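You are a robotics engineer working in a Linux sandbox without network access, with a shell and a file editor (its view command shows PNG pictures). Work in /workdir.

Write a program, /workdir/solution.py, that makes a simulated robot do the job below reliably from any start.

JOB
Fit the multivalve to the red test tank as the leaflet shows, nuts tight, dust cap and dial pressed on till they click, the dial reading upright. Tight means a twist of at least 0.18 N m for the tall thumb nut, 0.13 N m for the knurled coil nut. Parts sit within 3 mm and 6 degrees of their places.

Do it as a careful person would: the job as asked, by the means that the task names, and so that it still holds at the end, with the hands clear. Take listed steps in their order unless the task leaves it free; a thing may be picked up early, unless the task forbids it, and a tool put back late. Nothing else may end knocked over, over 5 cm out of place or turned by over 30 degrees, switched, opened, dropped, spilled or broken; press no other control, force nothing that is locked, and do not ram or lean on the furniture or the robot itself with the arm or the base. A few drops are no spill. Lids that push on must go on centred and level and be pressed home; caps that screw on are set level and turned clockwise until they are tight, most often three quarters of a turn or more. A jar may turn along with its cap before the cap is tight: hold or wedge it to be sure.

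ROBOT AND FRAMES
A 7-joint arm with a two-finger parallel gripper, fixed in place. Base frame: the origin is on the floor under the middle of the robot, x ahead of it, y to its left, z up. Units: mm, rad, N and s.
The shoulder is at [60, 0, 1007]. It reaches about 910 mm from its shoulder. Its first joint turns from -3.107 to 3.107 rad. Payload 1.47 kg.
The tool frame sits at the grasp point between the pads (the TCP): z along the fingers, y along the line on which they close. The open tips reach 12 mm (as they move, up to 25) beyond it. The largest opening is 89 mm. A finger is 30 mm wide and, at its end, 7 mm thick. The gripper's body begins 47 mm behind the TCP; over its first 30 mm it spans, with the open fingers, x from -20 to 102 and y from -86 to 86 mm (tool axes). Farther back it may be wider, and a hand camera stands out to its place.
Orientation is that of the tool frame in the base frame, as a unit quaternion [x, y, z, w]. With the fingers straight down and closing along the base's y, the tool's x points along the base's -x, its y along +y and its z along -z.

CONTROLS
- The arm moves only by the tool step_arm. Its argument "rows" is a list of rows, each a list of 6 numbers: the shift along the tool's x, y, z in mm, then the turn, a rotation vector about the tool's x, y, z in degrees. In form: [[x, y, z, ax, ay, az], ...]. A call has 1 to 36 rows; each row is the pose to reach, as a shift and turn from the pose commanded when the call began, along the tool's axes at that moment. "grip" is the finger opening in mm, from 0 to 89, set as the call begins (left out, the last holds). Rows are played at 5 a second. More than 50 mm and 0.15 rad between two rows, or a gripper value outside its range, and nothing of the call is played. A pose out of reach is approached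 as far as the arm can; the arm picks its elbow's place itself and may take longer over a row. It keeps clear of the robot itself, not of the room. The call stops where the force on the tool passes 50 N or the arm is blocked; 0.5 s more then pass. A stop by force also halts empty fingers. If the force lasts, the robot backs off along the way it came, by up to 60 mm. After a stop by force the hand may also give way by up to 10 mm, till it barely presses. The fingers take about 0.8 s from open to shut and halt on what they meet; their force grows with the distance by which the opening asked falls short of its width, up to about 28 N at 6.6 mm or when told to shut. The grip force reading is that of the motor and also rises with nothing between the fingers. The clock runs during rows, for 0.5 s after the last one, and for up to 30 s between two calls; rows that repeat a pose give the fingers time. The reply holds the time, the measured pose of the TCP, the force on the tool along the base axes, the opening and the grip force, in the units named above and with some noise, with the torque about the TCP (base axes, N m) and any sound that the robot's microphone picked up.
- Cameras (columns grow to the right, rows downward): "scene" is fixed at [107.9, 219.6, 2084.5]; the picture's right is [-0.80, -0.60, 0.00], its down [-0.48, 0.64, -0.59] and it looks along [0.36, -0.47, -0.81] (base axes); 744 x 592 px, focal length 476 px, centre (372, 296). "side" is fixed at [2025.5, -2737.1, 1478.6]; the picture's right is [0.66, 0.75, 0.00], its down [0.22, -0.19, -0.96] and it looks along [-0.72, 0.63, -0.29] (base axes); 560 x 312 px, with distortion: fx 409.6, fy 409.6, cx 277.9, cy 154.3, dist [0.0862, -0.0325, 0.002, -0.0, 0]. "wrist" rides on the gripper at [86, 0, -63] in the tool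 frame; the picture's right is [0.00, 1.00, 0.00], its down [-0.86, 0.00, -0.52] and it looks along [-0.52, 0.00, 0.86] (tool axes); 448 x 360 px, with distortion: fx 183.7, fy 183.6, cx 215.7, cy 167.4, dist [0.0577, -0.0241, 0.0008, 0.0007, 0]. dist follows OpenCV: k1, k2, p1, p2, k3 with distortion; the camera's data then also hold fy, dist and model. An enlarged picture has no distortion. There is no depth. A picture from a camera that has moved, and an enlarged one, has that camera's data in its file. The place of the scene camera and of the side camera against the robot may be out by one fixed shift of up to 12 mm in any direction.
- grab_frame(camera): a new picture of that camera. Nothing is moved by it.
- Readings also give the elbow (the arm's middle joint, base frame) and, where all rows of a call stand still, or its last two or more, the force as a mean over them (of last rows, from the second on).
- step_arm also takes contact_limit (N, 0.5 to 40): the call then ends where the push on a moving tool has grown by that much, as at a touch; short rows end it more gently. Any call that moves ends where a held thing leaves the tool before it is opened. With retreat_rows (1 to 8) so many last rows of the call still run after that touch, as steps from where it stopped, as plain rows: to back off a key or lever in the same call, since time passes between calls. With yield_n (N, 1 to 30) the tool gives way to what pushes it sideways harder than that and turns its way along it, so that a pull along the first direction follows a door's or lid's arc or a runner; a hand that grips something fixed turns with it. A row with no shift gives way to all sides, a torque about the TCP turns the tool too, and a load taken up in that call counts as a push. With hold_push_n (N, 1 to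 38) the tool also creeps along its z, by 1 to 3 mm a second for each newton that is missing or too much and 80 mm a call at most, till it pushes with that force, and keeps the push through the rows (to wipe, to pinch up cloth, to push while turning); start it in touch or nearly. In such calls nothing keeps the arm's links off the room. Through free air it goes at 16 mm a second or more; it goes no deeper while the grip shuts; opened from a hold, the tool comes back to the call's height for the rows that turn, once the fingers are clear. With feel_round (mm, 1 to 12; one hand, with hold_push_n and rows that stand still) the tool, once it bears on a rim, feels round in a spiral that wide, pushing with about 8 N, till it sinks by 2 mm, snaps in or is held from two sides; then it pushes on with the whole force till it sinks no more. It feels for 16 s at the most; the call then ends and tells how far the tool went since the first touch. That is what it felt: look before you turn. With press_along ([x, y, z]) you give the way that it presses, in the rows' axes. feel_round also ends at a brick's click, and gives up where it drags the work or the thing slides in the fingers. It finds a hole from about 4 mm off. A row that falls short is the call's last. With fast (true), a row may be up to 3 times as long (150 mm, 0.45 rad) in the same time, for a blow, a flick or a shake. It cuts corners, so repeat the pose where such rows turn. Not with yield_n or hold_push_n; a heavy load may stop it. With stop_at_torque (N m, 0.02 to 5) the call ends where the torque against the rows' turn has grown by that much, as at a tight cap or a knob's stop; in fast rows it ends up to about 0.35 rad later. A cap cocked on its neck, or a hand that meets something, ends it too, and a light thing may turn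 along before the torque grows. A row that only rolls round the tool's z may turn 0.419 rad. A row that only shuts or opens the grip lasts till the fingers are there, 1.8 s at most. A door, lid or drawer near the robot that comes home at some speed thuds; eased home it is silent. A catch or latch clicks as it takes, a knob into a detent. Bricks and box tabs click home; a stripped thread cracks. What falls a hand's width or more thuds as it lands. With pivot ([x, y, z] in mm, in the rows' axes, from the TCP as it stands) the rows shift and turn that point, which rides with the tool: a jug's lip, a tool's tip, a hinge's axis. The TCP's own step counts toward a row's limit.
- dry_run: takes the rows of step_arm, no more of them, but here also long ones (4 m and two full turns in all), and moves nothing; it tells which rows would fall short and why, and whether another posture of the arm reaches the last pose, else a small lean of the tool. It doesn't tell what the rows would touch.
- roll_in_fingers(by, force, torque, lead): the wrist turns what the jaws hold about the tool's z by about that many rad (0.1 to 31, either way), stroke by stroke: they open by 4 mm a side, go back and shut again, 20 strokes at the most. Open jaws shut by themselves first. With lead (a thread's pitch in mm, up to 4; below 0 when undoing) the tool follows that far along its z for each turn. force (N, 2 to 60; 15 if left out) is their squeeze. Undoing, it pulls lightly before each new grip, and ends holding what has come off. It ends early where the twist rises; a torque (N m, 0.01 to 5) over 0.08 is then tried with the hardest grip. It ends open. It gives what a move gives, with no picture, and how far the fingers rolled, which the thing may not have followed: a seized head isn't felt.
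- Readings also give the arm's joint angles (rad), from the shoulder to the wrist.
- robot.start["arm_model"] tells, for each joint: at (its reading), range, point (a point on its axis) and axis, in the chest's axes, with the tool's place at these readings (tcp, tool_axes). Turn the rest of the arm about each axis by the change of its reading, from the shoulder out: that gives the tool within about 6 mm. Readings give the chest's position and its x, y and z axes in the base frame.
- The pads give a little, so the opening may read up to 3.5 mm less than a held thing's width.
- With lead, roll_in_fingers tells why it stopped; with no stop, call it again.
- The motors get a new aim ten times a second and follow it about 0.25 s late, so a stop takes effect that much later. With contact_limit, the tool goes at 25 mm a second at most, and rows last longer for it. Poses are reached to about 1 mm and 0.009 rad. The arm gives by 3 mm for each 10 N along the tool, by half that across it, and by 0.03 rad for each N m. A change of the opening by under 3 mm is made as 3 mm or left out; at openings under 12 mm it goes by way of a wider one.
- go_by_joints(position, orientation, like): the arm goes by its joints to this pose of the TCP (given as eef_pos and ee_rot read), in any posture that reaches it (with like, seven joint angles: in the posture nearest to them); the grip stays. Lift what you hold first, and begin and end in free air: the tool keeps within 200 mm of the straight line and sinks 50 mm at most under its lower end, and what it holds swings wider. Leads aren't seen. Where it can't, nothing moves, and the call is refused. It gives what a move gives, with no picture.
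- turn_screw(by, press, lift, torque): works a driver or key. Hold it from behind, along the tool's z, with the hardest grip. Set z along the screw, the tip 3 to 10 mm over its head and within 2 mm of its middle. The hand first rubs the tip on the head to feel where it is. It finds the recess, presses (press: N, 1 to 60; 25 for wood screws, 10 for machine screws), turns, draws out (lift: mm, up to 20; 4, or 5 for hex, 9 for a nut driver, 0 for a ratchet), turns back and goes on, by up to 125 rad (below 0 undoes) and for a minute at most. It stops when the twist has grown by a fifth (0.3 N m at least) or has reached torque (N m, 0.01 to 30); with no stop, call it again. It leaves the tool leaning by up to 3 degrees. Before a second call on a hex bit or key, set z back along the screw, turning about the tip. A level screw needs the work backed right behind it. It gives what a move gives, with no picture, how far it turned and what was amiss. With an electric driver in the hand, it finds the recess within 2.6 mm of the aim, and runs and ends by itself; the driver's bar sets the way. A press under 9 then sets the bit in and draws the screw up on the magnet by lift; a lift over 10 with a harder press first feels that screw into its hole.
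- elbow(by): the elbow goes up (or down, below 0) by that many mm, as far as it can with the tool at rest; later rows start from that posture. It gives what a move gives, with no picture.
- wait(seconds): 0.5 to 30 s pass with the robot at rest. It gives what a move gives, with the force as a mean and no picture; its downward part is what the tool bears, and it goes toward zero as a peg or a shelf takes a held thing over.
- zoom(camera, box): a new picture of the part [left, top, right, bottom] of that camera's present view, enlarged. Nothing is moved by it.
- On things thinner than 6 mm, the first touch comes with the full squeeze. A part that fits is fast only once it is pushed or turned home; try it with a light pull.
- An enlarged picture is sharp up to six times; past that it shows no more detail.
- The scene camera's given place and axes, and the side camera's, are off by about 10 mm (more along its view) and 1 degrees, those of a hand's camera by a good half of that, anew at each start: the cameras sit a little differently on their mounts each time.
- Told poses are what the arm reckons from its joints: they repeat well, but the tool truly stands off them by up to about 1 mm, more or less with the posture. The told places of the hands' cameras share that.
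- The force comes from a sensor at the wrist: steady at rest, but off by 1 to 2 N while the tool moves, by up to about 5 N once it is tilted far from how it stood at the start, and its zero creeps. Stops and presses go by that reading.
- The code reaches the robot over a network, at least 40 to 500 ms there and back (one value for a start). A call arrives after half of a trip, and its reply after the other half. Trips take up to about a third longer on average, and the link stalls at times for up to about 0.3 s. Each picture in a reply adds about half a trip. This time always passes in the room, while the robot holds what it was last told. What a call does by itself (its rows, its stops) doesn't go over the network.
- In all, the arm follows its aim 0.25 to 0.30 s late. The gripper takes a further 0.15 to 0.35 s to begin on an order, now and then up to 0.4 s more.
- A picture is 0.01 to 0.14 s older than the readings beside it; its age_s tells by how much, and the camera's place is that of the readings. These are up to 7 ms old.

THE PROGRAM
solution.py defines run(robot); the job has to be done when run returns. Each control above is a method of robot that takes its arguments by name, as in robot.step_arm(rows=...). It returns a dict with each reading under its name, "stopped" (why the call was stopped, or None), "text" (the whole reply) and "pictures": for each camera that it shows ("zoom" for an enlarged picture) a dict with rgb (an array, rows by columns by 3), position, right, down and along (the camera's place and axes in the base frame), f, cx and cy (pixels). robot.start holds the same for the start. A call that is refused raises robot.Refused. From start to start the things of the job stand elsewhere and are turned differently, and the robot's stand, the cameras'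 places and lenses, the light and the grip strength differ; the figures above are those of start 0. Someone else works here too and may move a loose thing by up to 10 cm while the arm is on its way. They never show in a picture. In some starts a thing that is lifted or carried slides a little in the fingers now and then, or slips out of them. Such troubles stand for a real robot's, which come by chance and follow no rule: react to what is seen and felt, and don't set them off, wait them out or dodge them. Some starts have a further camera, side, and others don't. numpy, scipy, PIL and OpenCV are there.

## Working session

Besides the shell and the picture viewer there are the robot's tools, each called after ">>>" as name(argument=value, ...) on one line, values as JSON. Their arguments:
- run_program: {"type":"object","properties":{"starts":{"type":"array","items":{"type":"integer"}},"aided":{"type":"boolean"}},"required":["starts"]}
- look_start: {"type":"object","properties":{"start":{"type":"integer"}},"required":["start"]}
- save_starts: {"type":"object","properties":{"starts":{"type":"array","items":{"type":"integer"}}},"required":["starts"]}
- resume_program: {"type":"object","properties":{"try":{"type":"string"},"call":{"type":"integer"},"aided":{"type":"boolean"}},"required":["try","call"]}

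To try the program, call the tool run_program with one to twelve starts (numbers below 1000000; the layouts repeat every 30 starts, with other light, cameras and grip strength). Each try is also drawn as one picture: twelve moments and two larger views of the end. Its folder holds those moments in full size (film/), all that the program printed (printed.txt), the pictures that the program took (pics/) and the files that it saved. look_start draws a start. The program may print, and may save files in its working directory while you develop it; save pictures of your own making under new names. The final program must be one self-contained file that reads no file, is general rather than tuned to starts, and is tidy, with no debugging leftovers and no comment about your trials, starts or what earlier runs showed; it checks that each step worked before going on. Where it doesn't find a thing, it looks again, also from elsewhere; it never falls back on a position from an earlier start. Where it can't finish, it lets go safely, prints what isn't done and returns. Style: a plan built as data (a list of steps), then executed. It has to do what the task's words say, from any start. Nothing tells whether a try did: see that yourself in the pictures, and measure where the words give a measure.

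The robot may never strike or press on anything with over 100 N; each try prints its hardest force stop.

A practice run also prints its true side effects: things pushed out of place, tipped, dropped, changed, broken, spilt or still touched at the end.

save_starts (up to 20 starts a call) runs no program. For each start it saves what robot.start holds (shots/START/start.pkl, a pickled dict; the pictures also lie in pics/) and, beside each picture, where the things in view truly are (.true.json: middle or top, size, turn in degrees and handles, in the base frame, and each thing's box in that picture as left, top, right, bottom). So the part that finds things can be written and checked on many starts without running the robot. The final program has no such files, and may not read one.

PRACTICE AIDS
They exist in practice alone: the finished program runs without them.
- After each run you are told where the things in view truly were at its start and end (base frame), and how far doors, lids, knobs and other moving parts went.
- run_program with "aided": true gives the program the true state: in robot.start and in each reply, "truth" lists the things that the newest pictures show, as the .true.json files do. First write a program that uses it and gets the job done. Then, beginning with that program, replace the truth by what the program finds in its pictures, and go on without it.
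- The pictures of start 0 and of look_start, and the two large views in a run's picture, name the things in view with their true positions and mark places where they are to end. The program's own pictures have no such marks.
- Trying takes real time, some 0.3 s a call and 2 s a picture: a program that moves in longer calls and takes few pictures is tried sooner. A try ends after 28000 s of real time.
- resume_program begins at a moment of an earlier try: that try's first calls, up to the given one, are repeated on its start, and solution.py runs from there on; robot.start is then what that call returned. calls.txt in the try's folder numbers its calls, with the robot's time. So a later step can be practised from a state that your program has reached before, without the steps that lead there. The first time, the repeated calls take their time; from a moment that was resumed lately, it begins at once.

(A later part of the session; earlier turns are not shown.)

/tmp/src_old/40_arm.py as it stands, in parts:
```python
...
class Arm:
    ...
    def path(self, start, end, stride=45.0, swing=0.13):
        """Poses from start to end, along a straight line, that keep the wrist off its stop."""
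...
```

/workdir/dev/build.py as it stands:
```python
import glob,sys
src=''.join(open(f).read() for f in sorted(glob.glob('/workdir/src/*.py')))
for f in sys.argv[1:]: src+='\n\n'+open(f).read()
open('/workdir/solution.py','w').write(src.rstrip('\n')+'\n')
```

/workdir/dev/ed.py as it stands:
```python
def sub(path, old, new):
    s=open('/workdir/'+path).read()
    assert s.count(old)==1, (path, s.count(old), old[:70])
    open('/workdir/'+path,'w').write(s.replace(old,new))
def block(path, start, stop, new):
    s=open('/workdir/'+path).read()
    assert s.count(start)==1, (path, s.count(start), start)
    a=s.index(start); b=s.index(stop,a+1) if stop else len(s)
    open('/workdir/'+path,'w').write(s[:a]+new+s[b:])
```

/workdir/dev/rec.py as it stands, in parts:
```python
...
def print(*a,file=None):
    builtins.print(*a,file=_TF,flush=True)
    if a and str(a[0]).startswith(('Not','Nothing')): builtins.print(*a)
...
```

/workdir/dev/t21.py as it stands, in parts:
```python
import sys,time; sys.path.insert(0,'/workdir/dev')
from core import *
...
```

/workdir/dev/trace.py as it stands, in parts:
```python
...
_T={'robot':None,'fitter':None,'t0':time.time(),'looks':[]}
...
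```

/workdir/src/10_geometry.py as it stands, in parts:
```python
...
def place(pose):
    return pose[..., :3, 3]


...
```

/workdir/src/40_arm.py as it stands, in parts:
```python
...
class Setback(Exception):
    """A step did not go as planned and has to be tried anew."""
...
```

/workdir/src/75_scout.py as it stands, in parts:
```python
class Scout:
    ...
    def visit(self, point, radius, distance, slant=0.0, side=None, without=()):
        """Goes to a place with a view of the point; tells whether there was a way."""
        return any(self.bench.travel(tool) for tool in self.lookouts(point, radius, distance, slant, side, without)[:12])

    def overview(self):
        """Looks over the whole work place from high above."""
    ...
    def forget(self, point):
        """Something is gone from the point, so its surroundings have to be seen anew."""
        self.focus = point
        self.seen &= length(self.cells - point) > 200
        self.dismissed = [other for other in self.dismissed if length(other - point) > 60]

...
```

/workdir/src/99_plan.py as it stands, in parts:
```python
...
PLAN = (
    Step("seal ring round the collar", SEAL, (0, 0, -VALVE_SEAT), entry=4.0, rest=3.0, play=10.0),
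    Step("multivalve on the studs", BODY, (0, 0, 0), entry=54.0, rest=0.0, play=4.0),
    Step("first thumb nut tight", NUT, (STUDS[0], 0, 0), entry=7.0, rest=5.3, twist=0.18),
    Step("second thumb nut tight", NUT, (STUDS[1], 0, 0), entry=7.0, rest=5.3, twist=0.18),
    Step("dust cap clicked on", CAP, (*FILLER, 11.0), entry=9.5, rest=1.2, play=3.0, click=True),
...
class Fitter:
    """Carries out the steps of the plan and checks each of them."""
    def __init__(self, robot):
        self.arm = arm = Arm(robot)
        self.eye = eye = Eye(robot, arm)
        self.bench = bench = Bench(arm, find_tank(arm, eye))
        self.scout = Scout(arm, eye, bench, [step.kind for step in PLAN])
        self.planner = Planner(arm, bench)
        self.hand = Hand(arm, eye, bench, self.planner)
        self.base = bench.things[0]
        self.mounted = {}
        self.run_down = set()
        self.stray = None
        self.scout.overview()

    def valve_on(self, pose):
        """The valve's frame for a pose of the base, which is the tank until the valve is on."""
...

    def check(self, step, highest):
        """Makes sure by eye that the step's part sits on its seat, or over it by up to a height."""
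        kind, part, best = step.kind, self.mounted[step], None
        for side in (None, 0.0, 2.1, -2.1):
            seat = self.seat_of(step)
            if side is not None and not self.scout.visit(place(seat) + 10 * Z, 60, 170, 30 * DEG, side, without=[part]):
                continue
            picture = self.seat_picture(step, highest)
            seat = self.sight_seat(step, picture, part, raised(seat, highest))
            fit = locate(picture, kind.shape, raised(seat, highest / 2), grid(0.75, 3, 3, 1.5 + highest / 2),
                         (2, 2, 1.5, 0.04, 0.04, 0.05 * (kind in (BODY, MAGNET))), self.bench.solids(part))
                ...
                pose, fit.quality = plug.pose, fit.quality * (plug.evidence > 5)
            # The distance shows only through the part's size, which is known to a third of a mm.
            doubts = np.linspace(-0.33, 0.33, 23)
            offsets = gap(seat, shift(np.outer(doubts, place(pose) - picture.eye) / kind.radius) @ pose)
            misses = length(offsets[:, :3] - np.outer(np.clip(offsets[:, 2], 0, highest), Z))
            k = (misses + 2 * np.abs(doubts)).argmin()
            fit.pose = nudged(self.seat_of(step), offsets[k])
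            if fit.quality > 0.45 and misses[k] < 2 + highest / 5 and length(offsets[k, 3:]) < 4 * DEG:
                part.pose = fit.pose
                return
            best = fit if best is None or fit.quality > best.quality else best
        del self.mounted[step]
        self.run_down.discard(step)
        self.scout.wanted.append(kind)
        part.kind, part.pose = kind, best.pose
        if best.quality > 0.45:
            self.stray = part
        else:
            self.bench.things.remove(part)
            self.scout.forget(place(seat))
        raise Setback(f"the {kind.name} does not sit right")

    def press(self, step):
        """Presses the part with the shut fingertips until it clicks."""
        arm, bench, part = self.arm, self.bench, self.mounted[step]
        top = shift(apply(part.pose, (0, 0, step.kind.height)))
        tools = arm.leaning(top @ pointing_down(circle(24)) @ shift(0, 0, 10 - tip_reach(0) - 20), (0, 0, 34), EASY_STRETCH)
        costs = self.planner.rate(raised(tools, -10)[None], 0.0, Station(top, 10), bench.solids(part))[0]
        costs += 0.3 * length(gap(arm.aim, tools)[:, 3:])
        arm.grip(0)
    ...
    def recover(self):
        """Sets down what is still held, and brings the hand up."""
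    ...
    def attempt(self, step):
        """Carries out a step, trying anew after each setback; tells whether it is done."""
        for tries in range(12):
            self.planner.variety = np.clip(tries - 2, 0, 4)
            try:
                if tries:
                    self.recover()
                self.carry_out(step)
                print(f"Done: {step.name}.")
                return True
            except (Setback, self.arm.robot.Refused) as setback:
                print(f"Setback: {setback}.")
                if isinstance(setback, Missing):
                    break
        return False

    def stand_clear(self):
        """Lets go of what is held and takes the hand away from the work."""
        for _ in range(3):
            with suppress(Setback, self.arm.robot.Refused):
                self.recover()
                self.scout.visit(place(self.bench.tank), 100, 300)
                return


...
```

```bash
cd /workdir && cat dev/ed.py && cat dev/trace.py && cat dev/drop.py && cat dev/sum.sh dev/pr.sh
```

```text
def sub(path, old, new):
    s=open('/workdir/'+path).read()
    assert s.count(old)==1, (path, s.count(old), old[:70])
    open('/workdir/'+path,'w').write(s.replace(old,new))
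def block(path, start, stop, new):
    s=open('/workdir/'+path).read()
    assert s.count(start)==1, (path, s.count(start), start)
    a=s.index(start); b=s.index(stop,a+1) if stop else len(s)
    open('/workdir/'+path,'w').write(s[:a]+new+s[b:])
# dev instrumentation
import sys as _sys
_T={'robot':None,'fitter':None,'t0':time.time(),'looks':[]}
def note(*a):
    r=_T['robot']; last=next((x[2] for x in r.log[::-1] if 'time' in x[2]),{})
    print('[%d t%.0f]'%(len(r.log)-1,last.get('time',0)),*a)
def _wrap(cls,name,after):
    f=getattr(cls,name)
    def g(self,*a,**k):
        out=f(self,*a,**k); after(self,out,*a,**k); return out
    setattr(cls,name,g)
def _tk(p): return apply(inverse(_T['fitter'].bench.tank),p).round().astype(int)[:2].tolist()
_refine,_locate,_identify=refine,locate,identify
def terr(shape,pose,tool=None):
    if shape in(VALVE,TANK): return ''
    tr=next((x[2].get('truth') for x in _T['robot'].log[::-1] if x[0]=='zoom'),None)
    if not tr: return ''
    m=middle_of(shape,pose); o=min(tr,key=lambda o:length(np.array(o['centre'])-m)); d=np.array(o['centre'])-m
    if tool is not None: d=d@tool[:3,:3]
    return 'TRUE-EST %s tilt %d/%.0f'%(d.round(1),o['tilt'],between(axis(pose),Z)/DEG)+(' yaw %.0f'%(wrap(o['yaw']*DEG-yaw_of(pose))/DEG) if shape in(DIAL,COIL) else '')
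def refine(pictures,shape,prior,*a,**k):
    f=_refine(pictures,shape,prior,*a,**k); who=_sys._getframe(1).f_code.co_name
    if who=='sight_seat': note('  base q%.2f n%d'%(f.quality,f.count),rel(prior,f.pose))
    return f
def locate(picture,shape,pose,*a,**k):
    f=_locate(picture,shape,pose,*a,**k); who=_sys._getframe(1).f_code.co_name
    if who in('reach_round','check'): note('  %s q%.2f n%d'%(who,f.quality,f.count),rel(pose,f.pose).round(1),terr(shape,f.pose))
    return f
def identify(picture,bench,point,solids,kinds):
    S=_identify(picture,bench,point,solids,kinds)
    if S and S[0].score>1.0: note('  see',apply(inverse(bench.tank),point).round().astype(int)[:2].tolist(),[(x.kind.name,round(float(axis(x.pose)[2])),round(float(x.score),2)) for x in S[:2]]); return S
_look=Hand.look
def look(self,picture):
    h=self.held; ok=_look(self,picture); tool=picture.tool; c=self.move.pivot
    note('  in hand',apply(self.held,c)-apply(h,c),turn_of(self.held@inverse(h))/DEG,'q%.2f'%_refine([picture],self.part.shape,tool@self.held,(.01,)*6,self.bench.solids(),(0.6,)).quality,terr(self.part.shape,tool@self.held,tool))
    _T['looks'].append(dict(k=len(_T['robot'].log)-1,kind=self.part.kind.name,before=h,after=self.held,solids=[(next(k for k,v in globals().items() if v is a),b) for a,b in self.bench.solids()]))
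    return ok
Hand.look=look
_take=Hand.take
def take(self,part,move):
    tool=part.pose@move.grasp; st=move.station
    note('take',part.kind.name,_tk(part.middle),'lean %.0f'%(between(axis(tool),-Z)/DEG),'w%.0f'%move.width,'->','goal' if st.final else (_tk(place(st.pose)),round(float(axis(st.pose)[2]))))
    ok=_take(self,part,move); note('  took' if ok else '  no way',self.arm.opening); return ok
Hand.take=take
_wrap(Hand,'let_go',lambda s,o,*a: note('  let go',_tk(o.middle)))
_lower=Arm.lower
def lower(self,end,*a):
    z=self.force; t=_lower(self,end,*a); note('  lower',t,'left',place(self.pose)-place(end),'dF',self.force-z); return t
Arm.lower=lower
_wrap(Arm,'trim',lambda s,o,pose: note('  trim',rel(pose,s.pose)))
_wrap(Arm,'push',lambda s,o,f,zero: note('  push',f,s.force-zero,'z %.1f'%place(s.pose)[2]))
_wrap(Arm,'call',lambda s,o,c,**k: note('  call',c,{a:b for a,b in k.items() if a in('hold_push_n','feel_round','by')},o[:60],place(s.pose),s.force))
_wrap(Fitter,'thread_holds',lambda s,o,zero: note('  holds',o,np.array(_T['robot'].log[-2][2].get('mean force'))-zero))
_wrap(Hand,'put_aside',lambda s,o: note('  put aside',_tk(place(s.arm.pose))))
_plug=plug_fit
def plug_fit(*a):
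    f=_plug(*a)
    if _sys._getframe(1).f_code.co_name=='check': note('  plug q%.2f n%d'%(f.quality,f.count),rel(a[1][0],f.pose)[5])
    return f
_wrap(Fitter,'twist_home',lambda s,o,w: note('  twist',o))
_wrap(Scout,'visit',lambda s,o,p,r,d,*a,**k: note('visit',_tk(p),d,o))
_follow=Arm.follow
def follow(self,poses,*a,**k):
    o=_follow(self,poses,*a,**k)
    if o=='it fell short': note('  SHORT',rel(poses[-1],self.pose),'at',place(self.pose),self.reply['joint angles'],self.force)
    return o
Arm.follow=follow
_travel=Bench.travel
def travel(self,end,load=None):
    o=_travel(self,end,load)
    if not o: note('  no travel',_T['robot'].log[-1][0],_T['robot'].log[-1][2]['text'][:150] if _T['robot'].log[-1][0]=='dry_run' else '')
    return o
Bench.travel=travel
_attempt=Fitter.attempt
def attempt(self,step):
    note('=====',step.name,'real %.0f'%(time.time()-_T['t0']))
    _T['fitter']=self
    st=dict(call=len(_T['robot'].log)-1,mount=self.eye.mount.copy(),tank=self.bench.tank,aim=self.arm.aim,first=_T['start0'],
        things=[(next(k for k,v in globals().items() if v is t.shape),t.pose,t.kind and t.kind.name) for t in self.bench.things],
        mounted={PLAN.index(k):self.bench.things.index(v) for k,v in self.mounted.items()},seen=self.scout.seen.copy())
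    pickle.dump(st,open('state%d.pkl'%PLAN.index(step),'wb'))
    return _attempt(self,step)
Fitter.attempt=attempt
_ff=Scout.find_fallen
def find_fallen(self,kind,centre):
    t=time.time(); k0=len(_T['robot'].log); solids=[(next(k for k,v in globals().items() if v is a),b) for a,b in self.bench.solids()]
    _T['fits']=[]; o=_ff(self,kind,centre)
    _T.setdefault('fallen',[]).append(dict(kind=kind.name,centre=centre,calls=[k for k in range(k0,len(_T['robot'].log)) if _T['robot'].log[k][0]=='zoom'],solids=solids))
    note('  fallen',kind.name,['%.2f/%d'%(f.quality,f.count) for f in _T['fits']],o and (apply(inverse(self.bench.tank),o.middle).round(),round(between(axis(o.pose),Z)/DEG),terr(o.shape,o.pose)),'%.0f s'%(time.time()-t)); return o
Scout.find_fallen=find_fallen
_fitf=fit_fallen
def fit_fallen(*a):
    f=_fitf(*a); _T['fits'].append(f); return f
_over=Scout.overview
def overview(self):
    _T['fitter']=type('F',(),{'bench':self.bench})(); _over(self)
Scout.overview=overview
_run=run
def resume(robot,folder,index):
    st=pickle.load(open('/workdir/runs/%s/state%d.pkl'%(folder,index),'rb')); now=robot.start; robot.start=_T['start0']=st['first']
    f=Fitter.__new__(Fitter); f.arm=arm=Arm(robot); f.eye=eye=Eye(robot,arm); eye.mount[:]=st['mount']
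    if 'eef_pos' in now: arm._take(now)
    else: arm._take(robot.wait(seconds=0.5))
    arm.aim=st['aim']; f.bench=bench=Bench(arm,st['tank']); kinds={k.name:k for k in SMALL_KINDS+(BODY,HOLDER)}
    bench.things=[Thing(globals()[n],p,kinds.get(k)) for n,p,k in st['things']]
    f.mounted={PLAN[k]:bench.things[v] for k,v in st['mounted'].items()}; f.base=f.mounted.get(PLAN[1],bench.things[0]); f.stray=None; f.run_down=set()
    f.scout=Scout(arm,eye,bench,[s.kind for s in PLAN[index:]]); f.scout.seen=st['seen']; f.planner=Planner(arm,bench); f.hand=Hand(arm,eye,bench,f.planner); _T['fitter']=f
    for step in PLAN[index:RESUME[2] if len(RESUME)>2 else None]:
        if not f.attempt(step): break
RESUME=None
def run(robot):
    robot=_T['robot']=Rec(robot); _T['start0']=robot.start
    try: _run(robot) if RESUME is None else resume(robot,*RESUME[:2])
    except SystemError as e: print("Not ok",e)
    except Exception: print("Not ok:",traceback.format_exc()[-600:])
    finally: note('end real %.0f'%(time.time()-_T['t0'])); robot.dump(); pickle.dump(dict(looks=_T['looks'],fallen=_T.get('fallen',[]),mount=_T['fitter'].eye.mount if hasattr(_T['fitter'],'eye') else None),open('meta.pkl','wb'))
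# dev only: lets parts fall part of the way through their first carry to the seat
_travel2=Bench.travel
_D={'done':set()}
DROPS=('multivalve',); END=2
def travel(self,end,load=None):
    f=_T['fitter']; kind=f.hand.part.kind if load is not None else None
    if kind and kind.name in DROPS and kind not in _D['done'] and f.hand.move.station.final:
        arm=self.arm; way=self.route(arm.aim,end,arm.opening,self.solids(),load)
        if way:
            _D['done'].add(kind)
            pts=np.array([place(p@f.hand.held) for p in way]); s=np.r_[0,np.cumsum(length(np.diff(pts,axis=0)))]
            rng=np.random.default_rng(int(abs(_T['start0']['eef_pos'][0]*10+_T['start0']['eef_pos'][1]*1000))+SALT*(kind is not BODY)*len(_D['done']))
            over=np.flatnonzero((length((pts-place(self.tank))[:,:2])<75)&(length((pts-pts[-1])[:,:2])>8))
            k=int(np.searchsorted(s,rng.uniform(0.05,0.95)*s[-1])) if kind is BODY else int(rng.choice(over)) if len(over) else len(way)-1
            arm.follow(way[:k+1])
            with suppress(Dropped): arm.grip(89 if kind is BODY else arm.opening+10)
            arm.call('wait',seconds=2.0)
            _T['robot'].grab_frame(camera='wrist'); tr=_T['robot'].log[-1][2].get('truth') or []
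            t=[(apply(inverse(self.tank),np.array(o['centre'])).round().tolist(),o['tilt']) for o in tr if o['name'].endswith(kind.name)]
            note('DROP',kind.name,apply(inverse(self.tank),pts[k]).round(),'->',t)
            arm.go([raised(arm.aim,30)])
            raise Dropped('induced')
    return _travel2(self,end,load)
Bench.travel=travel
SALT=1
_attempt2=Fitter.attempt
def attempt(self,step):
    if PLAN.index(step)>=END: raise SystemError('end')
    return _attempt2(self,step)
Fitter.attempt=attempt
for R in /workdir/runs/$1*; do F=$R/trace.txt; [ -f $F ] || F=$R/printed.txt
echo "$(basename $R): $(grep -a 'Setback\|^Not\|^Done' $F | sed 's/Setback: the //; s/Setback: //; s/^Done.*/+/; s/part slipped out of the fingers/SLIP/; s/\.$//' | uniq -c | sed 's/^ *1 //; s/^ *//' | tr '\n' '|' | cut -c1-400) $(tail -1 $F | cut -c1-30)"; done
R=$(ls -d /workdir/runs/$1* | tail -1); F=$R/trace.txt; [ -f $F ] || F=$R/printed.txt
grep -av '!!.*stopped in row\|stops so far\|!!.*dry_run' $F | sed 's/"stopped in row.*"//; s/  */ /g; s/\[ /[/g' | cut -c1-${4:-200} | sed -n "${2:-1},${3:-60}p"
```

```bash
cd /workdir && cat > /tmp/e.py <<'EOF'
import sys; sys.path.insert(0,'/workdir/dev')
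from ed import *
P='src/99_plan.py'
sub(P,'''    def check(self, step, highest):
        """Makes sure by eye that the step's part sits on its seat, or over it by up to a height."""
''','''    def fault(self, step, highest):
        """Looks whether the step's part sits on its seat, or over it by up to a height.

        Returns None if it does, else the best fit of how it lies.
        """
''')
sub(P,'''                part.pose = fit.pose
                return
            best = fit if best is None or fit.quality > best.quality else best
        del self.mounted[step]
        self.run_down.discard(step)
        self.scout.wanted.append(kind)
        part.kind, part.pose = kind, best.pose
        if best.quality > 0.45:
            self.stray = part
        else:
            self.bench.things.remove(part)
            self.scout.forget(place(seat))
        raise Setback(f"the {kind.name} does not sit right")
''','''                part.pose = fit.pose
                return None
            best = fit if best is None or fit.quality > best.quality else best
        return best

    def check(self, step, highest):
        """Makes sure that the step's part sits right; one that does not counts as loose again."""
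        fit = self.fault(step, highest)
        if fit is None:
            return
        part = self.mounted.pop(step)
        self.run_down.discard(step)
        self.scout.wanted.append(step.kind)
        part.kind, part.pose = step.kind, fit.pose
        if fit.quality > 0.45:
            self.stray = part
        else:
            self.bench.things.remove(part)
            self.scout.forget(part.middle)
        raise Setback(f"the {step.kind.name} does not sit right")
''')
sub(P,'''            except (Setback, self.arm.robot.Refused) as setback:
''','''            except self.mishaps as setback:
''')
sub(P,'''        self.stray = None
        self.scout.overview()
''','''        self.stray = None
        self.mishaps = (Setback, ValueError, robot.Refused)
        self.scout.overview()
''')
block(P,'    def stand_clear(self):',None,'''    def review(self):
        """Looks once more at the fittings that later steps could have turned."""
        for step in PLAN[2:]:
            with suppress(*self.mishaps):
                if step.kind.keyed and self.fault(step, 0.0):
                    print(f"Not done: the {step.kind.name} no longer sits right.")

    def stand_clear(self):
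        """Lets go of what is held and takes the hand away from the work."""
        for _ in range(3):
            with suppress(*self.mishaps):
                self.recover()
                self.scout.visit(place(self.bench.tank), 100, 300)
                return


def run(robot):
    for _ in range(3):
        try:
            fitter = Fitter(robot)
            break
        except (Setback, ValueError, robot.Refused) as setback:
            print(f"Setback: {setback}.")
    else:
        print("Not done: the whole job.")
        return
    for index, step in enumerate(PLAN):
        if not fitter.attempt(step):
            print("Not done:", ", ".join(step.name for step in PLAN[index:]))
            break
    else:
        fitter.review()
    fitter.stand_clear()
''')
EOF
python3 /tmp/e.py; sed -n 1,60p dev/rec.py
```

```text
import pickle, time, traceback
np.set_printoptions(precision=2, suppress=True, linewidth=160)
KNOWN=['mean force','time','eef_pos','ee_rot','contact_force','ft_torque','opening','finger_force','joint angles','elbow',"joints allow a turn about the tool's z of",'chest position','chest axes','truth']
import builtins
_TF=open('trace.txt','w')
def print(*a,file=None):
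    builtins.print(*a,file=_TF,flush=True)
    if a and str(a[0]).startswith(('Not','Nothing')): builtins.print(*a)
LIMITS=[1300,5000]
class Rec:
    """Records all calls of a run."""
    def __init__(s, robot):
        s._r = robot; s.t0 = time.time(); s.start = robot.start; s.Refused = robot.Refused; s.log = [('start', {}, robot.start)]
    def __getattr__(s, name):
        def call(**kw):
            if len(s.log) > LIMITS[0] or time.time() - s.t0 > LIMITS[1]: raise SystemError('dev abort')
            r = getattr(s._r, name)(**kw)
            s.log.append((name, kw, r if name in ('zoom', 'grab_frame') else {k: v for k, v in r.items() if k != 'pictures'}))
            extra = [l for l in r['text'].split('\n') if l.split(':')[0] not in KNOWN and 'every row is in reach' not in l and 'changed by as much' not in l and 'stops so far' not in l]
            if extra and name not in ('zoom', 'grab_frame'): print('   !!', len(s.log) - 1, name, [e[:200] for e in extra])
            return r
        return call
    def dump(s): pickle.dump(s.log, open('log.pkl', 'wb'))
def say(arm, t=''):
    r = arm.reply; print(t, 't', r['time'], 'p', r['eef_pos'], 'F', arm.force, 'T', r['ft_torque'], 'w', r['opening'], r['finger_force'])
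def truth_of(robot, name):
    for _, _, r in robot.log[::-1]:
        t = [o for o in r.get('truth') or [] if o['name'] == name]
        if t: return t
def rel(a, b):
    g = gap(a, b); return np.r_[g[:3], g[3:] / DEG]
```

```bash
cd /workdir && cat > /tmp/e.py <<'EOF'
import sys; sys.path.insert(0,'/workdir/dev')
from ed import *
P='src/99_plan.py'
block(P,'def run(robot):',None,'''def run(robot):
    try:
        fitter = Fitter(robot)
    except (Setback, ValueError, robot.Refused) as setback:
        print(f"Nothing is done: {setback}.")
        return
    for index, step in enumerate(PLAN):
        if not fitter.attempt(step):
            print("Not done:", ", ".join(step.name for step in PLAN[index:]))
            break
    else:
        fitter.review()
    fitter.stand_clear()
''')
sub('dev/trace.py',"if who in('reach_round','check')","if who in('reach_round','fault')")
sub('dev/trace.py',"f_code.co_name=='check'","f_code.co_name=='fault'")
sub('dev/trace.py',"f.stray=None;","f.stray=None; f.mishaps=(Setback,robot.Refused);")
sub('dev/trace.py',"    _T['fitter']=self\n","    _T['fitter']=self; self.mishaps=(Setback,self.arm.robot.Refused)\n")
EOF
python3 /tmp/e.py; python3 dev/build.py dev/rec.py dev/trace.py && python3 -c "import ast;ast.parse(open('solution.py').read())"
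```

```text
(no output)
```

>>> run_program(starts=[60,61,62,63,64,65,66,67,68,69,70,71], aided=true)

```text
start 60: the program ran to its end; ended at 1265 s after 455 calls; force stops 0; side effects: none; picture: runs/039_start60/film.png
truly, at the start (base frame, mm): seal ring middle [746.0, -152.0, 753.0], turned -45.0 degrees; multivalve middle [908.0, -88.0, 799.0], turned -45.0 degrees; valve coil middle [575.0, 217.0, 754.0], turned 79.0 degrees; tall thumb nut middle [773.0, -60.0, 753.0], turned 175.0 degrees; tall thumb nut middle [595.0, 118.0, 753.0], turned -162.0 degrees; dust cap middle [450.0, 61.0, 748.0], turned -84.0 degrees; level dial middle [644.0, 150.0, 748.0], turned 41.0 degrees; knurled coil nut middle [576.0, 6.0, 747.0], turned -159.0 degrees
truly, at the end (base frame, mm): multivalve middle [732.0, 32.0, 810.0], turned -45.0 degrees; valve coil middle [757.0, 34.0, 841.0], turned -43.0 degrees; tall thumb nut middle [684.0, 79.0, 838.0], turned -166.0 degrees; tall thumb nut middle [778.0, -14.0, 838.0], turned 164.0 degrees; dust cap middle [725.0, 6.0, 840.0], turned -85.0 degrees; level dial middle [717.0, 47.0, 844.0], turned -44.0 degrees; knurled coil nut middle [756.0, 33.0, 862.0], turned 84.0 degrees; multivalve leaflet middle [964.0, 112.0, 873.0], turned -38.0 degrees

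start 61: the program ran to its end; ended at 1014 s after 402 calls; force stops 0; side effects: none; picture: runs/039_start61/film.png
truly, at the start (base frame, mm): seal ring middle [677.0, -79.0, 753.0], turned -36.0 degrees; multivalve middle [837.0, -17.0, 799.0], turned -45.0 degrees; valve coil middle [570.0, 202.0, 754.0], turned -118.0 degrees; tall thumb nut middle [603.0, 264.0, 753.0], turned -180.0 degrees; tall thumb nut middle [571.0, -66.0, 753.0], turned 98.0 degrees; dust cap middle [785.0, -73.0, 748.0], turned 60.0 degrees; level dial middle [513.0, 48.0, 748.0], turned 108.0 degrees; knurled coil nut middle [760.0, -173.0, 747.0], turned 81.0 degrees
truly, at the end (base frame, mm): seal ring middle [657.0, 107.0, 812.0], turned -77.0 degrees; multivalve middle [661.0, 103.0, 810.0], turned -45.0 degrees; valve coil middle [686.0, 105.0, 841.0], turned -46.0 degrees; tall thumb nut middle [707.0, 57.0, 838.0], turned -36.0 degrees; tall thumb nut middle [614.0, 150.0, 838.0], turned -141.0 degrees; dust cap middle [655.0, 77.0, 840.0], turned 86.0 degrees; level dial middle [646.0, 118.0, 844.0], turned -43.0 degrees; knurled coil nut middle [685.0, 103.0, 862.0], turned -79.0 degrees; multivalve leaflet middle [898.0, 255.0, 873.0], turned -41.0 degrees

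start 62: the program ran to its end; ended at 409 s after 212 calls; force stops 0; side effects: none; picture: runs/039_start62/film.png
truly, at the start (base frame, mm): seal ring middle [537.0, 475.0, 753.0], turned -2.0 degrees; multivalve middle [604.0, 630.0, 799.0], turned 0.0 degrees; valve coil middle [258.0, 538.0, 754.0], turned -51.0 degrees; tall thumb nut middle [331.0, 698.0, 753.0], turned -165.0 degrees; tall thumb nut middle [392.0, 439.0, 753.0], turned -111.0 degrees; dust cap middle [183.0, 448.0, 748.0], turned 125.0 degrees; level dial middle [452.0, 488.0, 748.0], turned -5.0 degrees; knurled coil nut middle [491.0, 564.0, 747.0], turned 66.0 degrees
truly, at the end (base frame, mm): seal ring middle [537.0, 475.0, 753.0], turned -2.0 degrees; multivalve middle [604.0, 630.0, 799.0], turned 0.0 degrees; valve coil middle [258.0, 538.0, 754.0], turned -51.0 degrees; tall thumb nut middle [331.0, 698.0, 753.0], turned -165.0 degrees; tall thumb nut middle [392.0, 439.0, 753.0], turned -111.0 degrees; dust cap middle [183.0, 448.0, 748.0], turned 125.0 degrees; level dial middle [452.0, 488.0, 748.0], turned -5.0 degrees; knurled coil nut middle [534.0, 650.0, 747.0], turned 64.0 degrees; multivalve leaflet middle [352.0, 883.0, 873.0], turned -10.0 degrees
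Not done: seal ring round the collar, multivalve on the studs, first thumb nut tight, second thumb nut tight, dust cap clicked on, dial clicked on upright, coil on its post, coil nut tight

start 63: the program ran to its end; ended at 1067 s after 541 calls; force stops 0; side effects: none; picture: runs/039_start63/film.png
truly, at the start (base frame, mm): seal ring middle [675.0, -152.0, 753.0], turned -45.0 degrees; multivalve middle [837.0, -88.0, 799.0], turned -45.0 degrees; valve coil middle [670.0, 249.0, 754.0], turned 45.0 degrees; tall thumb nut middle [443.0, 142.0, 753.0], turned 20.0 degrees; tall thumb nut middle [452.0, 53.0, 753.0], turned -34.0 degrees; dust cap middle [605.0, 153.0, 748.0], turned 131.0 degrees; level dial middle [779.0, -173.0, 748.0], turned -137.0 degrees; knurled coil nut middle [516.0, 89.0, 747.0], turned 22.0 degrees
truly, at the end (base frame, mm): multivalve middle [661.0, 32.0, 810.0], turned -45.0 degrees; valve coil middle [670.0, 249.0, 754.0], turned 45.0 degrees; tall thumb nut middle [614.0, 79.0, 838.0], turned -97.0 degrees; tall thumb nut middle [476.0, 29.0, 757.0], turned 81.0 degrees; dust cap middle [605.0, 153.0, 748.0], turned 131.0 degrees; level dial middle [779.0, -173.0, 748.0], turned -137.0 degrees; knurled coil nut middle [516.0, 89.0, 747.0], turned 22.0 degrees; multivalve leaflet middle [937.0, 162.0, 873.0], turned -39.0 degrees
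Not done: second thumb nut tight, dust cap clicked on, dial clicked on upright, coil on its post, coil nut tight

start 64: the program ran to its end; ended at 1059 s after 399 calls; force stops 0; side effects: none; picture: runs/039_start64/film.png
truly, at the start (base frame, mm): seal ring middle [635.0, -46.0, 753.0], turned -46.0 degrees; multivalve middle [802.0, 19.0, 799.0], turned -45.0 degrees; valve coil middle [458.0, 159.0, 754.0], turned 13.0 degrees; tall thumb nut middle [527.0, 277.0, 753.0], turned 89.0 degrees; tall thumb nut middle [621.0, 342.0, 753.0], turned -141.0 degrees; dust cap middle [586.0, 308.0, 748.0], turned -178.0 degrees; level dial middle [707.0, 231.0, 748.0], turned -45.0 degrees; knurled coil nut middle [494.0, 227.0, 747.0], turned 142.0 degrees
truly, at the end (base frame, mm): seal ring middle [623.0, 141.0, 812.0], turned -47.0 degrees; multivalve middle [626.0, 138.0, 810.0], turned -45.0 degrees; valve coil middle [651.0, 140.0, 841.0], turned -45.0 degrees; tall thumb nut middle [672.0, 92.0, 838.0], turned -61.0 degrees; tall thumb nut middle [578.0, 185.0, 838.0], turned -4.0 degrees; dust cap middle [619.0, 112.0, 840.0], turned -133.0 degrees; level dial middle [611.0, 153.0, 844.0], turned -44.0 degrees; knurled coil nut middle [650.0, 138.0, 862.0], turned -6.0 degrees; multivalve leaflet middle [869.0, 324.0, 873.0], turned -51.0 degrees

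start 65: the program ran to its end; ended at 1176 s after 398 calls; force stops 0; side effects: none; picture: runs/039_start65/film.png
truly, at the start (base frame, mm): seal ring middle [677.0, 23.0, 753.0], turned -4.0 degrees; multivalve middle [754.0, 180.0, 799.0], turned 0.0 degrees; valve coil middle [574.0, 287.0, 754.0], turned -11.0 degrees; tall thumb nut middle [389.0, 243.0, 753.0], turned -124.0 degrees; tall thumb nut middle [600.0, -27.0, 753.0], turned -109.0 degrees; dust cap middle [764.0, -3.0, 748.0], turned -132.0 degrees; level dial middle [462.0, 9.0, 748.0], turned 16.0 degrees; knurled coil nut middle [410.0, 76.0, 747.0], turned 1.0 degrees
truly, at the end (base frame, mm): seal ring middle [540.0, 139.0, 812.0], turned -6.0 degrees; multivalve middle [544.0, 140.0, 810.0], turned 0.0 degrees; valve coil middle [561.0, 159.0, 841.0], turned 0.0 degrees; tall thumb nut middle [610.0, 140.0, 838.0], turned 22.0 degrees; tall thumb nut middle [478.0, 140.0, 838.0], turned -126.0 degrees; dust cap middle [558.0, 117.0, 840.0], turned -147.0 degrees; level dial middle [523.0, 140.0, 844.0], turned 1.0 degrees; knurled coil nut middle [561.0, 157.0, 862.0], turned -117.0 degrees; multivalve leaflet middle [550.0, 448.0, 873.0], turned -2.0 degrees

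start 66: the program ran to its end; ended at 1210 s after 399 calls; force stops 0; side effects: none; picture: runs/039_start66/film.png
truly, at the start (base frame, mm): seal ring middle [708.0, -120.0, 753.0], turned -42.0 degrees; multivalve middle [873.0, -52.0, 799.0], turned -45.0 degrees; valve coil middle [442.0, 104.0, 754.0], turned -22.0 degrees; tall thumb nut middle [619.0, 209.0, 753.0], turned -180.0 degrees; tall thumb nut middle [529.0, 197.0, 753.0], turned 167.0 degrees; dust cap middle [553.0, 138.0, 748.0], turned 128.0 degrees; level dial middle [531.0, -24.0, 748.0], turned 119.0 degrees; knurled coil nut middle [464.0, 191.0, 747.0], turned -112.0 degrees
truly, at the end (base frame, mm): multivalve middle [696.0, 68.0, 810.0], turned -45.0 degrees; valve coil middle [722.0, 70.0, 841.0], turned -44.0 degrees; tall thumb nut middle [649.0, 115.0, 838.0], turned 10.0 degrees; tall thumb nut middle [742.0, 21.0, 838.0], turned -22.0 degrees; dust cap middle [690.0, 42.0, 840.0], turned 114.0 degrees; level dial middle [682.0, 83.0, 844.0], turned -42.0 degrees; knurled coil nut middle [720.0, 68.0, 862.0], turned 78.0 degrees; multivalve leaflet middle [922.0, 280.0, 873.0], turned -44.0 degrees

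start 67: the program ran to its end; ended at 1225 s after 456 calls; force stops 0; side effects: none; picture: runs/039_start67/film.png
truly, at the start (base frame, mm): seal ring middle [585.0, 370.0, 753.0], turned 0.0 degrees; multivalve middle [654.0, 530.0, 799.0], turned 0.0 degrees; valve coil middle [541.0, 538.0, 754.0], turned -171.0 degrees; tall thumb nut middle [447.0, 591.0, 753.0], turned -1.0 degrees; tall thumb nut middle [305.0, 419.0, 753.0], turned -22.0 degrees; dust cap middle [243.0, 356.0, 748.0], turned -147.0 degrees; level dial middle [300.0, 488.0, 748.0], turned 7.0 degrees; knurled coil nut middle [252.0, 458.0, 747.0], turned 91.0 degrees
truly, at the end (base frame, mm): seal ring middle [441.0, 489.0, 812.0], turned 0.0 degrees; multivalve middle [445.0, 490.0, 810.0], turned 0.0 degrees; valve coil middle [462.0, 509.0, 841.0], turned 1.0 degrees; tall thumb nut middle [510.0, 490.0, 838.0], turned -6.0 degrees; tall thumb nut middle [378.0, 490.0, 838.0], turned 10.0 degrees; dust cap middle [459.0, 467.0, 840.0], turned -147.0 degrees; level dial middle [424.0, 490.0, 844.0], turned -1.0 degrees; knurled coil nut middle [462.0, 507.0, 862.0], turned -115.0 degrees; multivalve leaflet middle [547.0, 786.0, 873.0], turned 5.0 degrees

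start 68: the program ran to its end; ended at 1359 s after 472 calls; force stops 0; side effects: none; picture: runs/039_start68/film.png
truly, at the start (base frame, mm): seal ring middle [746.0, -152.0, 753.0], turned -45.0 degrees; multivalve middle [908.0, -88.0, 799.0], turned -45.0 degrees; valve coil middle [592.0, 187.0, 754.0], turned 26.0 degrees; tall thumb nut middle [602.0, 103.0, 753.0], turned 138.0 degrees; tall thumb nut middle [679.0, -173.0, 753.0], turned 42.0 degrees; dust cap middle [586.0, -55.0, 748.0], turned 163.0 degrees; level dial middle [657.0, 234.0, 748.0], turned -78.0 degrees; knurled coil nut middle [811.0, -123.0, 747.0], turned -10.0 degrees
truly, at the end (base frame, mm): seal ring middle [727.0, 35.0, 812.0], turned -45.0 degrees; multivalve middle [732.0, 33.0, 810.0], turned -45.0 degrees; valve coil middle [758.0, 34.0, 841.0], turned -44.0 degrees; tall thumb nut middle [778.0, -14.0, 838.0], turned 179.0 degrees; tall thumb nut middle [684.0, 79.0, 838.0], turned -170.0 degrees; dust cap middle [725.0, 7.0, 840.0], turned 58.0 degrees; level dial middle [717.0, 48.0, 844.0], turned -44.0 degrees; knurled coil nut middle [756.0, 33.0, 862.0], turned -154.0 degrees; multivalve leaflet middle [974.0, 236.0, 873.0], turned -62.0 degrees

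start 69: the program ran to its end; ended at 1164 s after 427 calls; force stops 0; side effects: none; picture: runs/039_start69/film.png
truly, at the start (base frame, mm): seal ring middle [635.0, 170.0, 753.0], turned 0.0 degrees; multivalve middle [704.0, 330.0, 799.0], turned 0.0 degrees; valve coil middle [381.0, 166.0, 754.0], turned -69.0 degrees; tall thumb nut middle [273.0, 169.0, 753.0], turned 69.0 degrees; tall thumb nut middle [496.0, 131.0, 753.0], turned -1.0 degrees; level dial middle [545.0, 381.0, 750.0], turned 133.0 degrees; knurled coil nut middle [543.0, 159.0, 747.0], turned -156.0 degrees; multivalve leaflet middle [556.0, 575.0, 873.0], turned 10.0 degrees
truly, at the end (base frame, mm): multivalve middle [495.0, 290.0, 810.0], turned 0.0 degrees; valve coil middle [512.0, 309.0, 841.0], turned -1.0 degrees; tall thumb nut middle [560.0, 290.0, 838.0], turned -54.0 degrees; tall thumb nut middle [428.0, 290.0, 838.0], turned 8.0 degrees; dust cap middle [509.0, 267.0, 840.0], turned -2.0 degrees; level dial middle [474.0, 290.0, 844.0], turned 1.0 degrees; knurled coil nut middle [512.0, 307.0, 862.0], turned 76.0 degrees; multivalve leaflet middle [556.0, 575.0, 873.0], turned 10.0 degrees

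start 70: the program ran to its end; ended at 994 s after 393 calls; force stops 0; side effects: none; picture: runs/039_start70/film.png
truly, at the start (base frame, mm): seal ring middle [425.0, 162.0, 753.0], turned -44.0 degrees; multivalve middle [590.0, 231.0, 799.0], turned -45.0 degrees; valve coil middle [228.0, 362.0, 754.0], turned -168.0 degrees; tall thumb nut middle [250.0, 435.0, 753.0], turned 175.0 degrees; tall thumb nut middle [549.0, 410.0, 753.0], turned -56.0 degrees; dust cap middle [369.0, 213.0, 748.0], turned -80.0 degrees; level dial middle [172.0, 420.0, 748.0], turned 39.0 degrees; knurled coil nut middle [349.0, 481.0, 747.0], turned 105.0 degrees; multivalve leaflet middle [622.0, 543.0, 873.0], turned -41.0 degrees
truly, at the end (base frame, mm): seal ring middle [410.0, 353.0, 812.0], turned -23.0 degrees; multivalve middle [413.0, 351.0, 810.0], turned -45.0 degrees; valve coil middle [439.0, 352.0, 841.0], turned -46.0 degrees; tall thumb nut middle [460.0, 304.0, 838.0], turned -67.0 degrees; tall thumb nut middle [366.0, 397.0, 838.0], turned 9.0 degrees; dust cap middle [407.0, 325.0, 840.0], turned -51.0 degrees; level dial middle [399.0, 366.0, 844.0], turned -44.0 degrees; knurled coil nut middle [438.0, 351.0, 862.0], turned -96.0 degrees; multivalve leaflet middle [622.0, 543.0, 873.0], turned -41.0 degrees

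start 71: the program ran to its end; ended at 1078 s after 434 calls; force stops 0; side effects: none; picture: runs/039_start71/film.png
truly, at the start (base frame, mm): seal ring middle [485.0, 420.0, 753.0], turned 0.0 degrees; multivalve middle [554.0, 580.0, 799.0], turned 0.0 degrees; valve coil middle [162.0, 675.0, 754.0], turned -133.0 degrees; tall thumb nut middle [217.0, 566.0, 753.0], turned -176.0 degrees; tall thumb nut middle [157.0, 588.0, 753.0], turned -138.0 degrees; dust cap middle [187.0, 453.0, 748.0], turned -35.0 degrees; level dial middle [488.0, 487.0, 748.0], turned 9.0 degrees; knurled coil nut middle [176.0, 383.0, 747.0], turned -118.0 degrees
truly, at the end (base frame, mm): seal ring middle [341.0, 541.0, 812.0], turned 0.0 degrees; multivalve middle [345.0, 540.0, 810.0], turned 0.0 degrees; valve coil middle [361.0, 559.0, 841.0], turned 0.0 degrees; tall thumb nut middle [410.0, 540.0, 838.0], turned -102.0 degrees; tall thumb nut middle [278.0, 540.0, 838.0], turned 8.0 degrees; dust cap middle [359.0, 517.0, 840.0], turned -20.0 degrees; level dial middle [324.0, 540.0, 844.0], turned 1.0 degrees; knurled coil nut middle [361.0, 557.0, 862.0], turned 34.0 degrees; multivalve leaflet middle [299.0, 840.0, 873.0], turned -5.0 degrees
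```

```bash
cd /workdir && sh dev/sum.sh 039; sh dev/pr.sh 039_start62 1 90 190
```

```text
039_start60: 8 +| [455 t1265] end real 1878
039_start61: 8 +| [402 t1014] end real 1616
039_start62: 2 coil nut is no longer where it was seen|10 there is no way to take the coil nut|Not done: seal ring round the collar, multivalve on the studs, first thumb nut tight, second thumb nut tight, dust cap clicked on, dial clicked on upright, coil on its post, coil nut tight| [212 t409] end real 881
039_start63: 2 +|2 SLIP|there is no way to carry the thumb nut|+|12 there is no way to carry the thumb nut|Not done: second thumb nut tight, dust cap clicked on, dial clicked on upright, coil on its post, coil nut tight| [541 t1067] end real 1460
039_start64: 8 +| [399 t1059] end real 1692
039_start65: 8 +| [398 t1176] end real 1741
039_start66: 8 +| [399 t1210] end real 1751
039_start67: 8 +| [456 t1224] end real 1898
039_start68: 3 +|thumb nut is no longer where it was seen|+|dust cap does not sit right|4 +| [472 t1359] end real 1917
039_start69: 8 +| [427 t1164] end real 1785
039_start70: 8 +| [393 t994] end real 1611
039_start71: 2 +|thumb nut is no longer where it was seen|6 +| [434 t1078] end real 1732
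[1 t4] call go_by_joints {} [455. 272. 1107.3] [-0.1 0.1 0. ]
[19 t32] see [-134, -54] [('coil', 1, 2.12), ('coil', 0, 1.7)]
[20 t32] see [60, -101] [('dial', 1, 1.98), ('thumb nut', 0, 0.88)]
[21 t32] see [100, -28] [('coil nut', 1, 1.73), ('thumb nut', -1, 1.07)]
[22 t32] see [-56, 106] [('thumb nut', 0, 1.72), ('thumb nut', -1, 1.03)]
[23 t32] see [159, -117] [('seal ring', 1, 1.77), ('seal ring', 1, 1.2)]
[23 t32] see [148, -115] [('ring stand', 1, 1.67)]
[24 t32] see [1, -151] [('thumb nut', 0, 1.82), ('thumb nut', 1, 0.96)]
[24 t32] ===== seal ring round the collar real 104
[27 t55] visit [-46, -98] 250 True
[29 t55] see [-207, -142] [('dust cap', 1, 2.21), ('dust cap', -1, 1.99)]
[31 t70] visit [101, -26] 170 True
[33 t70] see [93, 3] [('coil nut', 0, 1.21), ('dial', 0, 0.99)]
[34 t70] see [101, -26] [('coil nut', 1, 1.69), ('thumb nut', -1, 0.99)]
[34 t70] take coil nut [101, -26] lean 7 w23 -> ([129, -37], 1)
[39 t83] reach_round q0.23 n150 [-2.8 -3.9 -0. 0. -0.1 -0. ] TRUE-EST [-35.3 -72.8 0.6] tilt 0/0
Setback: the coil nut is no longer where it was seen.
[43 t98] visit [101, -26] 170 True
[45 t98] see [92, 3] [('coil nut', 0, 1.4), ('dial', 0, 1.15)]
[46 t98] take coil nut [91, -7] lean 7 w23 -> ([129, -37], 1)
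[51 t112] reach_round q0.22 n112 [0. 3.5 -2.5 -0.9 -0. -0. ] TRUE-EST [55.3 62.8 -4.2] tilt 0/91
Setback: the coil nut is no longer where it was seen.
[55 t127] visit [91, -7] 170 True
[58 t127] see [142, 45] [('dial', 0, 1.38), ('coil nut', 1, 1.22)]
[63 t139] visit [94, -32] 250 True
[65 t139] see [92, -16] [('dial', 0, 1.13), ('coil nut', 0, 0.74)]
[67 t146] visit [262, 48] 250 True
[69 t146] see [97, 21] [('dial', -1, 1.17), ('coil nut', 0, 0.89)]
[72 t153] visit [226, 84] 250 True
[77 t159] visit [188, -36] 250 True
[80 t165] visit [-90, 28] 250 True
[86 t170] visit [-48, -90] 250 True
[91 t176] visit [32, -90] 250 True
[95 t182] visit [-138, -174] 250 True
[98 t189] visit [226, 278] 250 True
[102 t193] visit [196, 84] 250 True
[106 t197] visit [228, -38] 250 True
[110 t202] visit [262, 30] 250 True
[115 t209] visit [-90, 116] 250 True
[122 t215] visit [-92, 12] 250 True
[126 t222] visit [150, 310] 250 True
[135 t229] visit [98, 50] 250 True
[137 t229] see [123, -89] [('dial', 0, 1.13), ('coil nut', 1, 0.95)]
[141 t242] visit [146, 61] 170 True
[147 t242] see [146, 61] [('coil nut', 1, 1.78), ('thumb nut', -1, 1.15)]
[150 t256] visit [144, 60] 170 True
[154 t256] see [144, 60] [('coil nut', 1, 1.79), ('thumb nut', 1, 1.25)]
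Setback: there is no way to take the coil nut.
[158 t274] visit [143, 60] 170 True
[161 t274] see [143, 60] [('coil nut', 1, 1.77), ('thumb nut', 1, 1.09)]
Setback: there is no way to take the coil nut.
[165 t291] visit [144, 60] 170 True
[167 t291] see [144, 60] [('coil nut', 1, 1.78), ('thumb nut', 1, 1.21)]
Setback: there is no way to take the coil nut.
[171 t305] visit [144, 60] 170 True
[173 t305] see [144, 60] [('coil nut', 1, 1.81), ('thumb nut', 1, 1.31)]
Setback: there is no way to take the coil nut.
[177 t321] visit [144, 60] 170 True
[179 t321] see [144, 60] [('coil nut', 1, 1.81), ('thumb nut', 1, 1.24)]
Setback: there is no way to take the coil nut.
[183 t335] visit [144, 60] 170 True
[185 t335] see [144, 60] [('coil nut', 1, 1.8), ('thumb nut', 1, 1.23)]
Setback: there is no way to take the coil nut.
[189 t350] visit [144, 60] 170 True
[191 t350] see [144, 60] [('coil nut', 1, 1.79), ('thumb nut', 1, 1.22)]
Setback: there is no way to take the coil nut.
[195 t366] visit [144, 60] 170 True
[197 t366] see [144, 60] [('coil nut', 1, 1.78), ('thumb nut', 1, 1.23)]
Setback: there is no way to take the coil nut.
[201 t381] visit [143, 60] 170 True
[203 t381] see [143, 60] [('coil nut', 1, 1.76), ('thumb nut', 1, 1.15)]
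Setback: there is no way to take the coil nut.
[207 t397] visit [143, 60] 170 True
[209 t397] see [143, 60] [('coil nut', 1, 1.77), ('thumb nut', 1, 1.26)]
Setback: there is no way to take the coil nut.
Not done: seal ring round the collar, multivalve on the studs, first thumb nut tight, second thumb nut tight, dust cap clicked on, dial clicked on upright, coil on its post, coil nut tight
[212 t409] visit [0, 0] 300 True
[212 t409] end real 881
```

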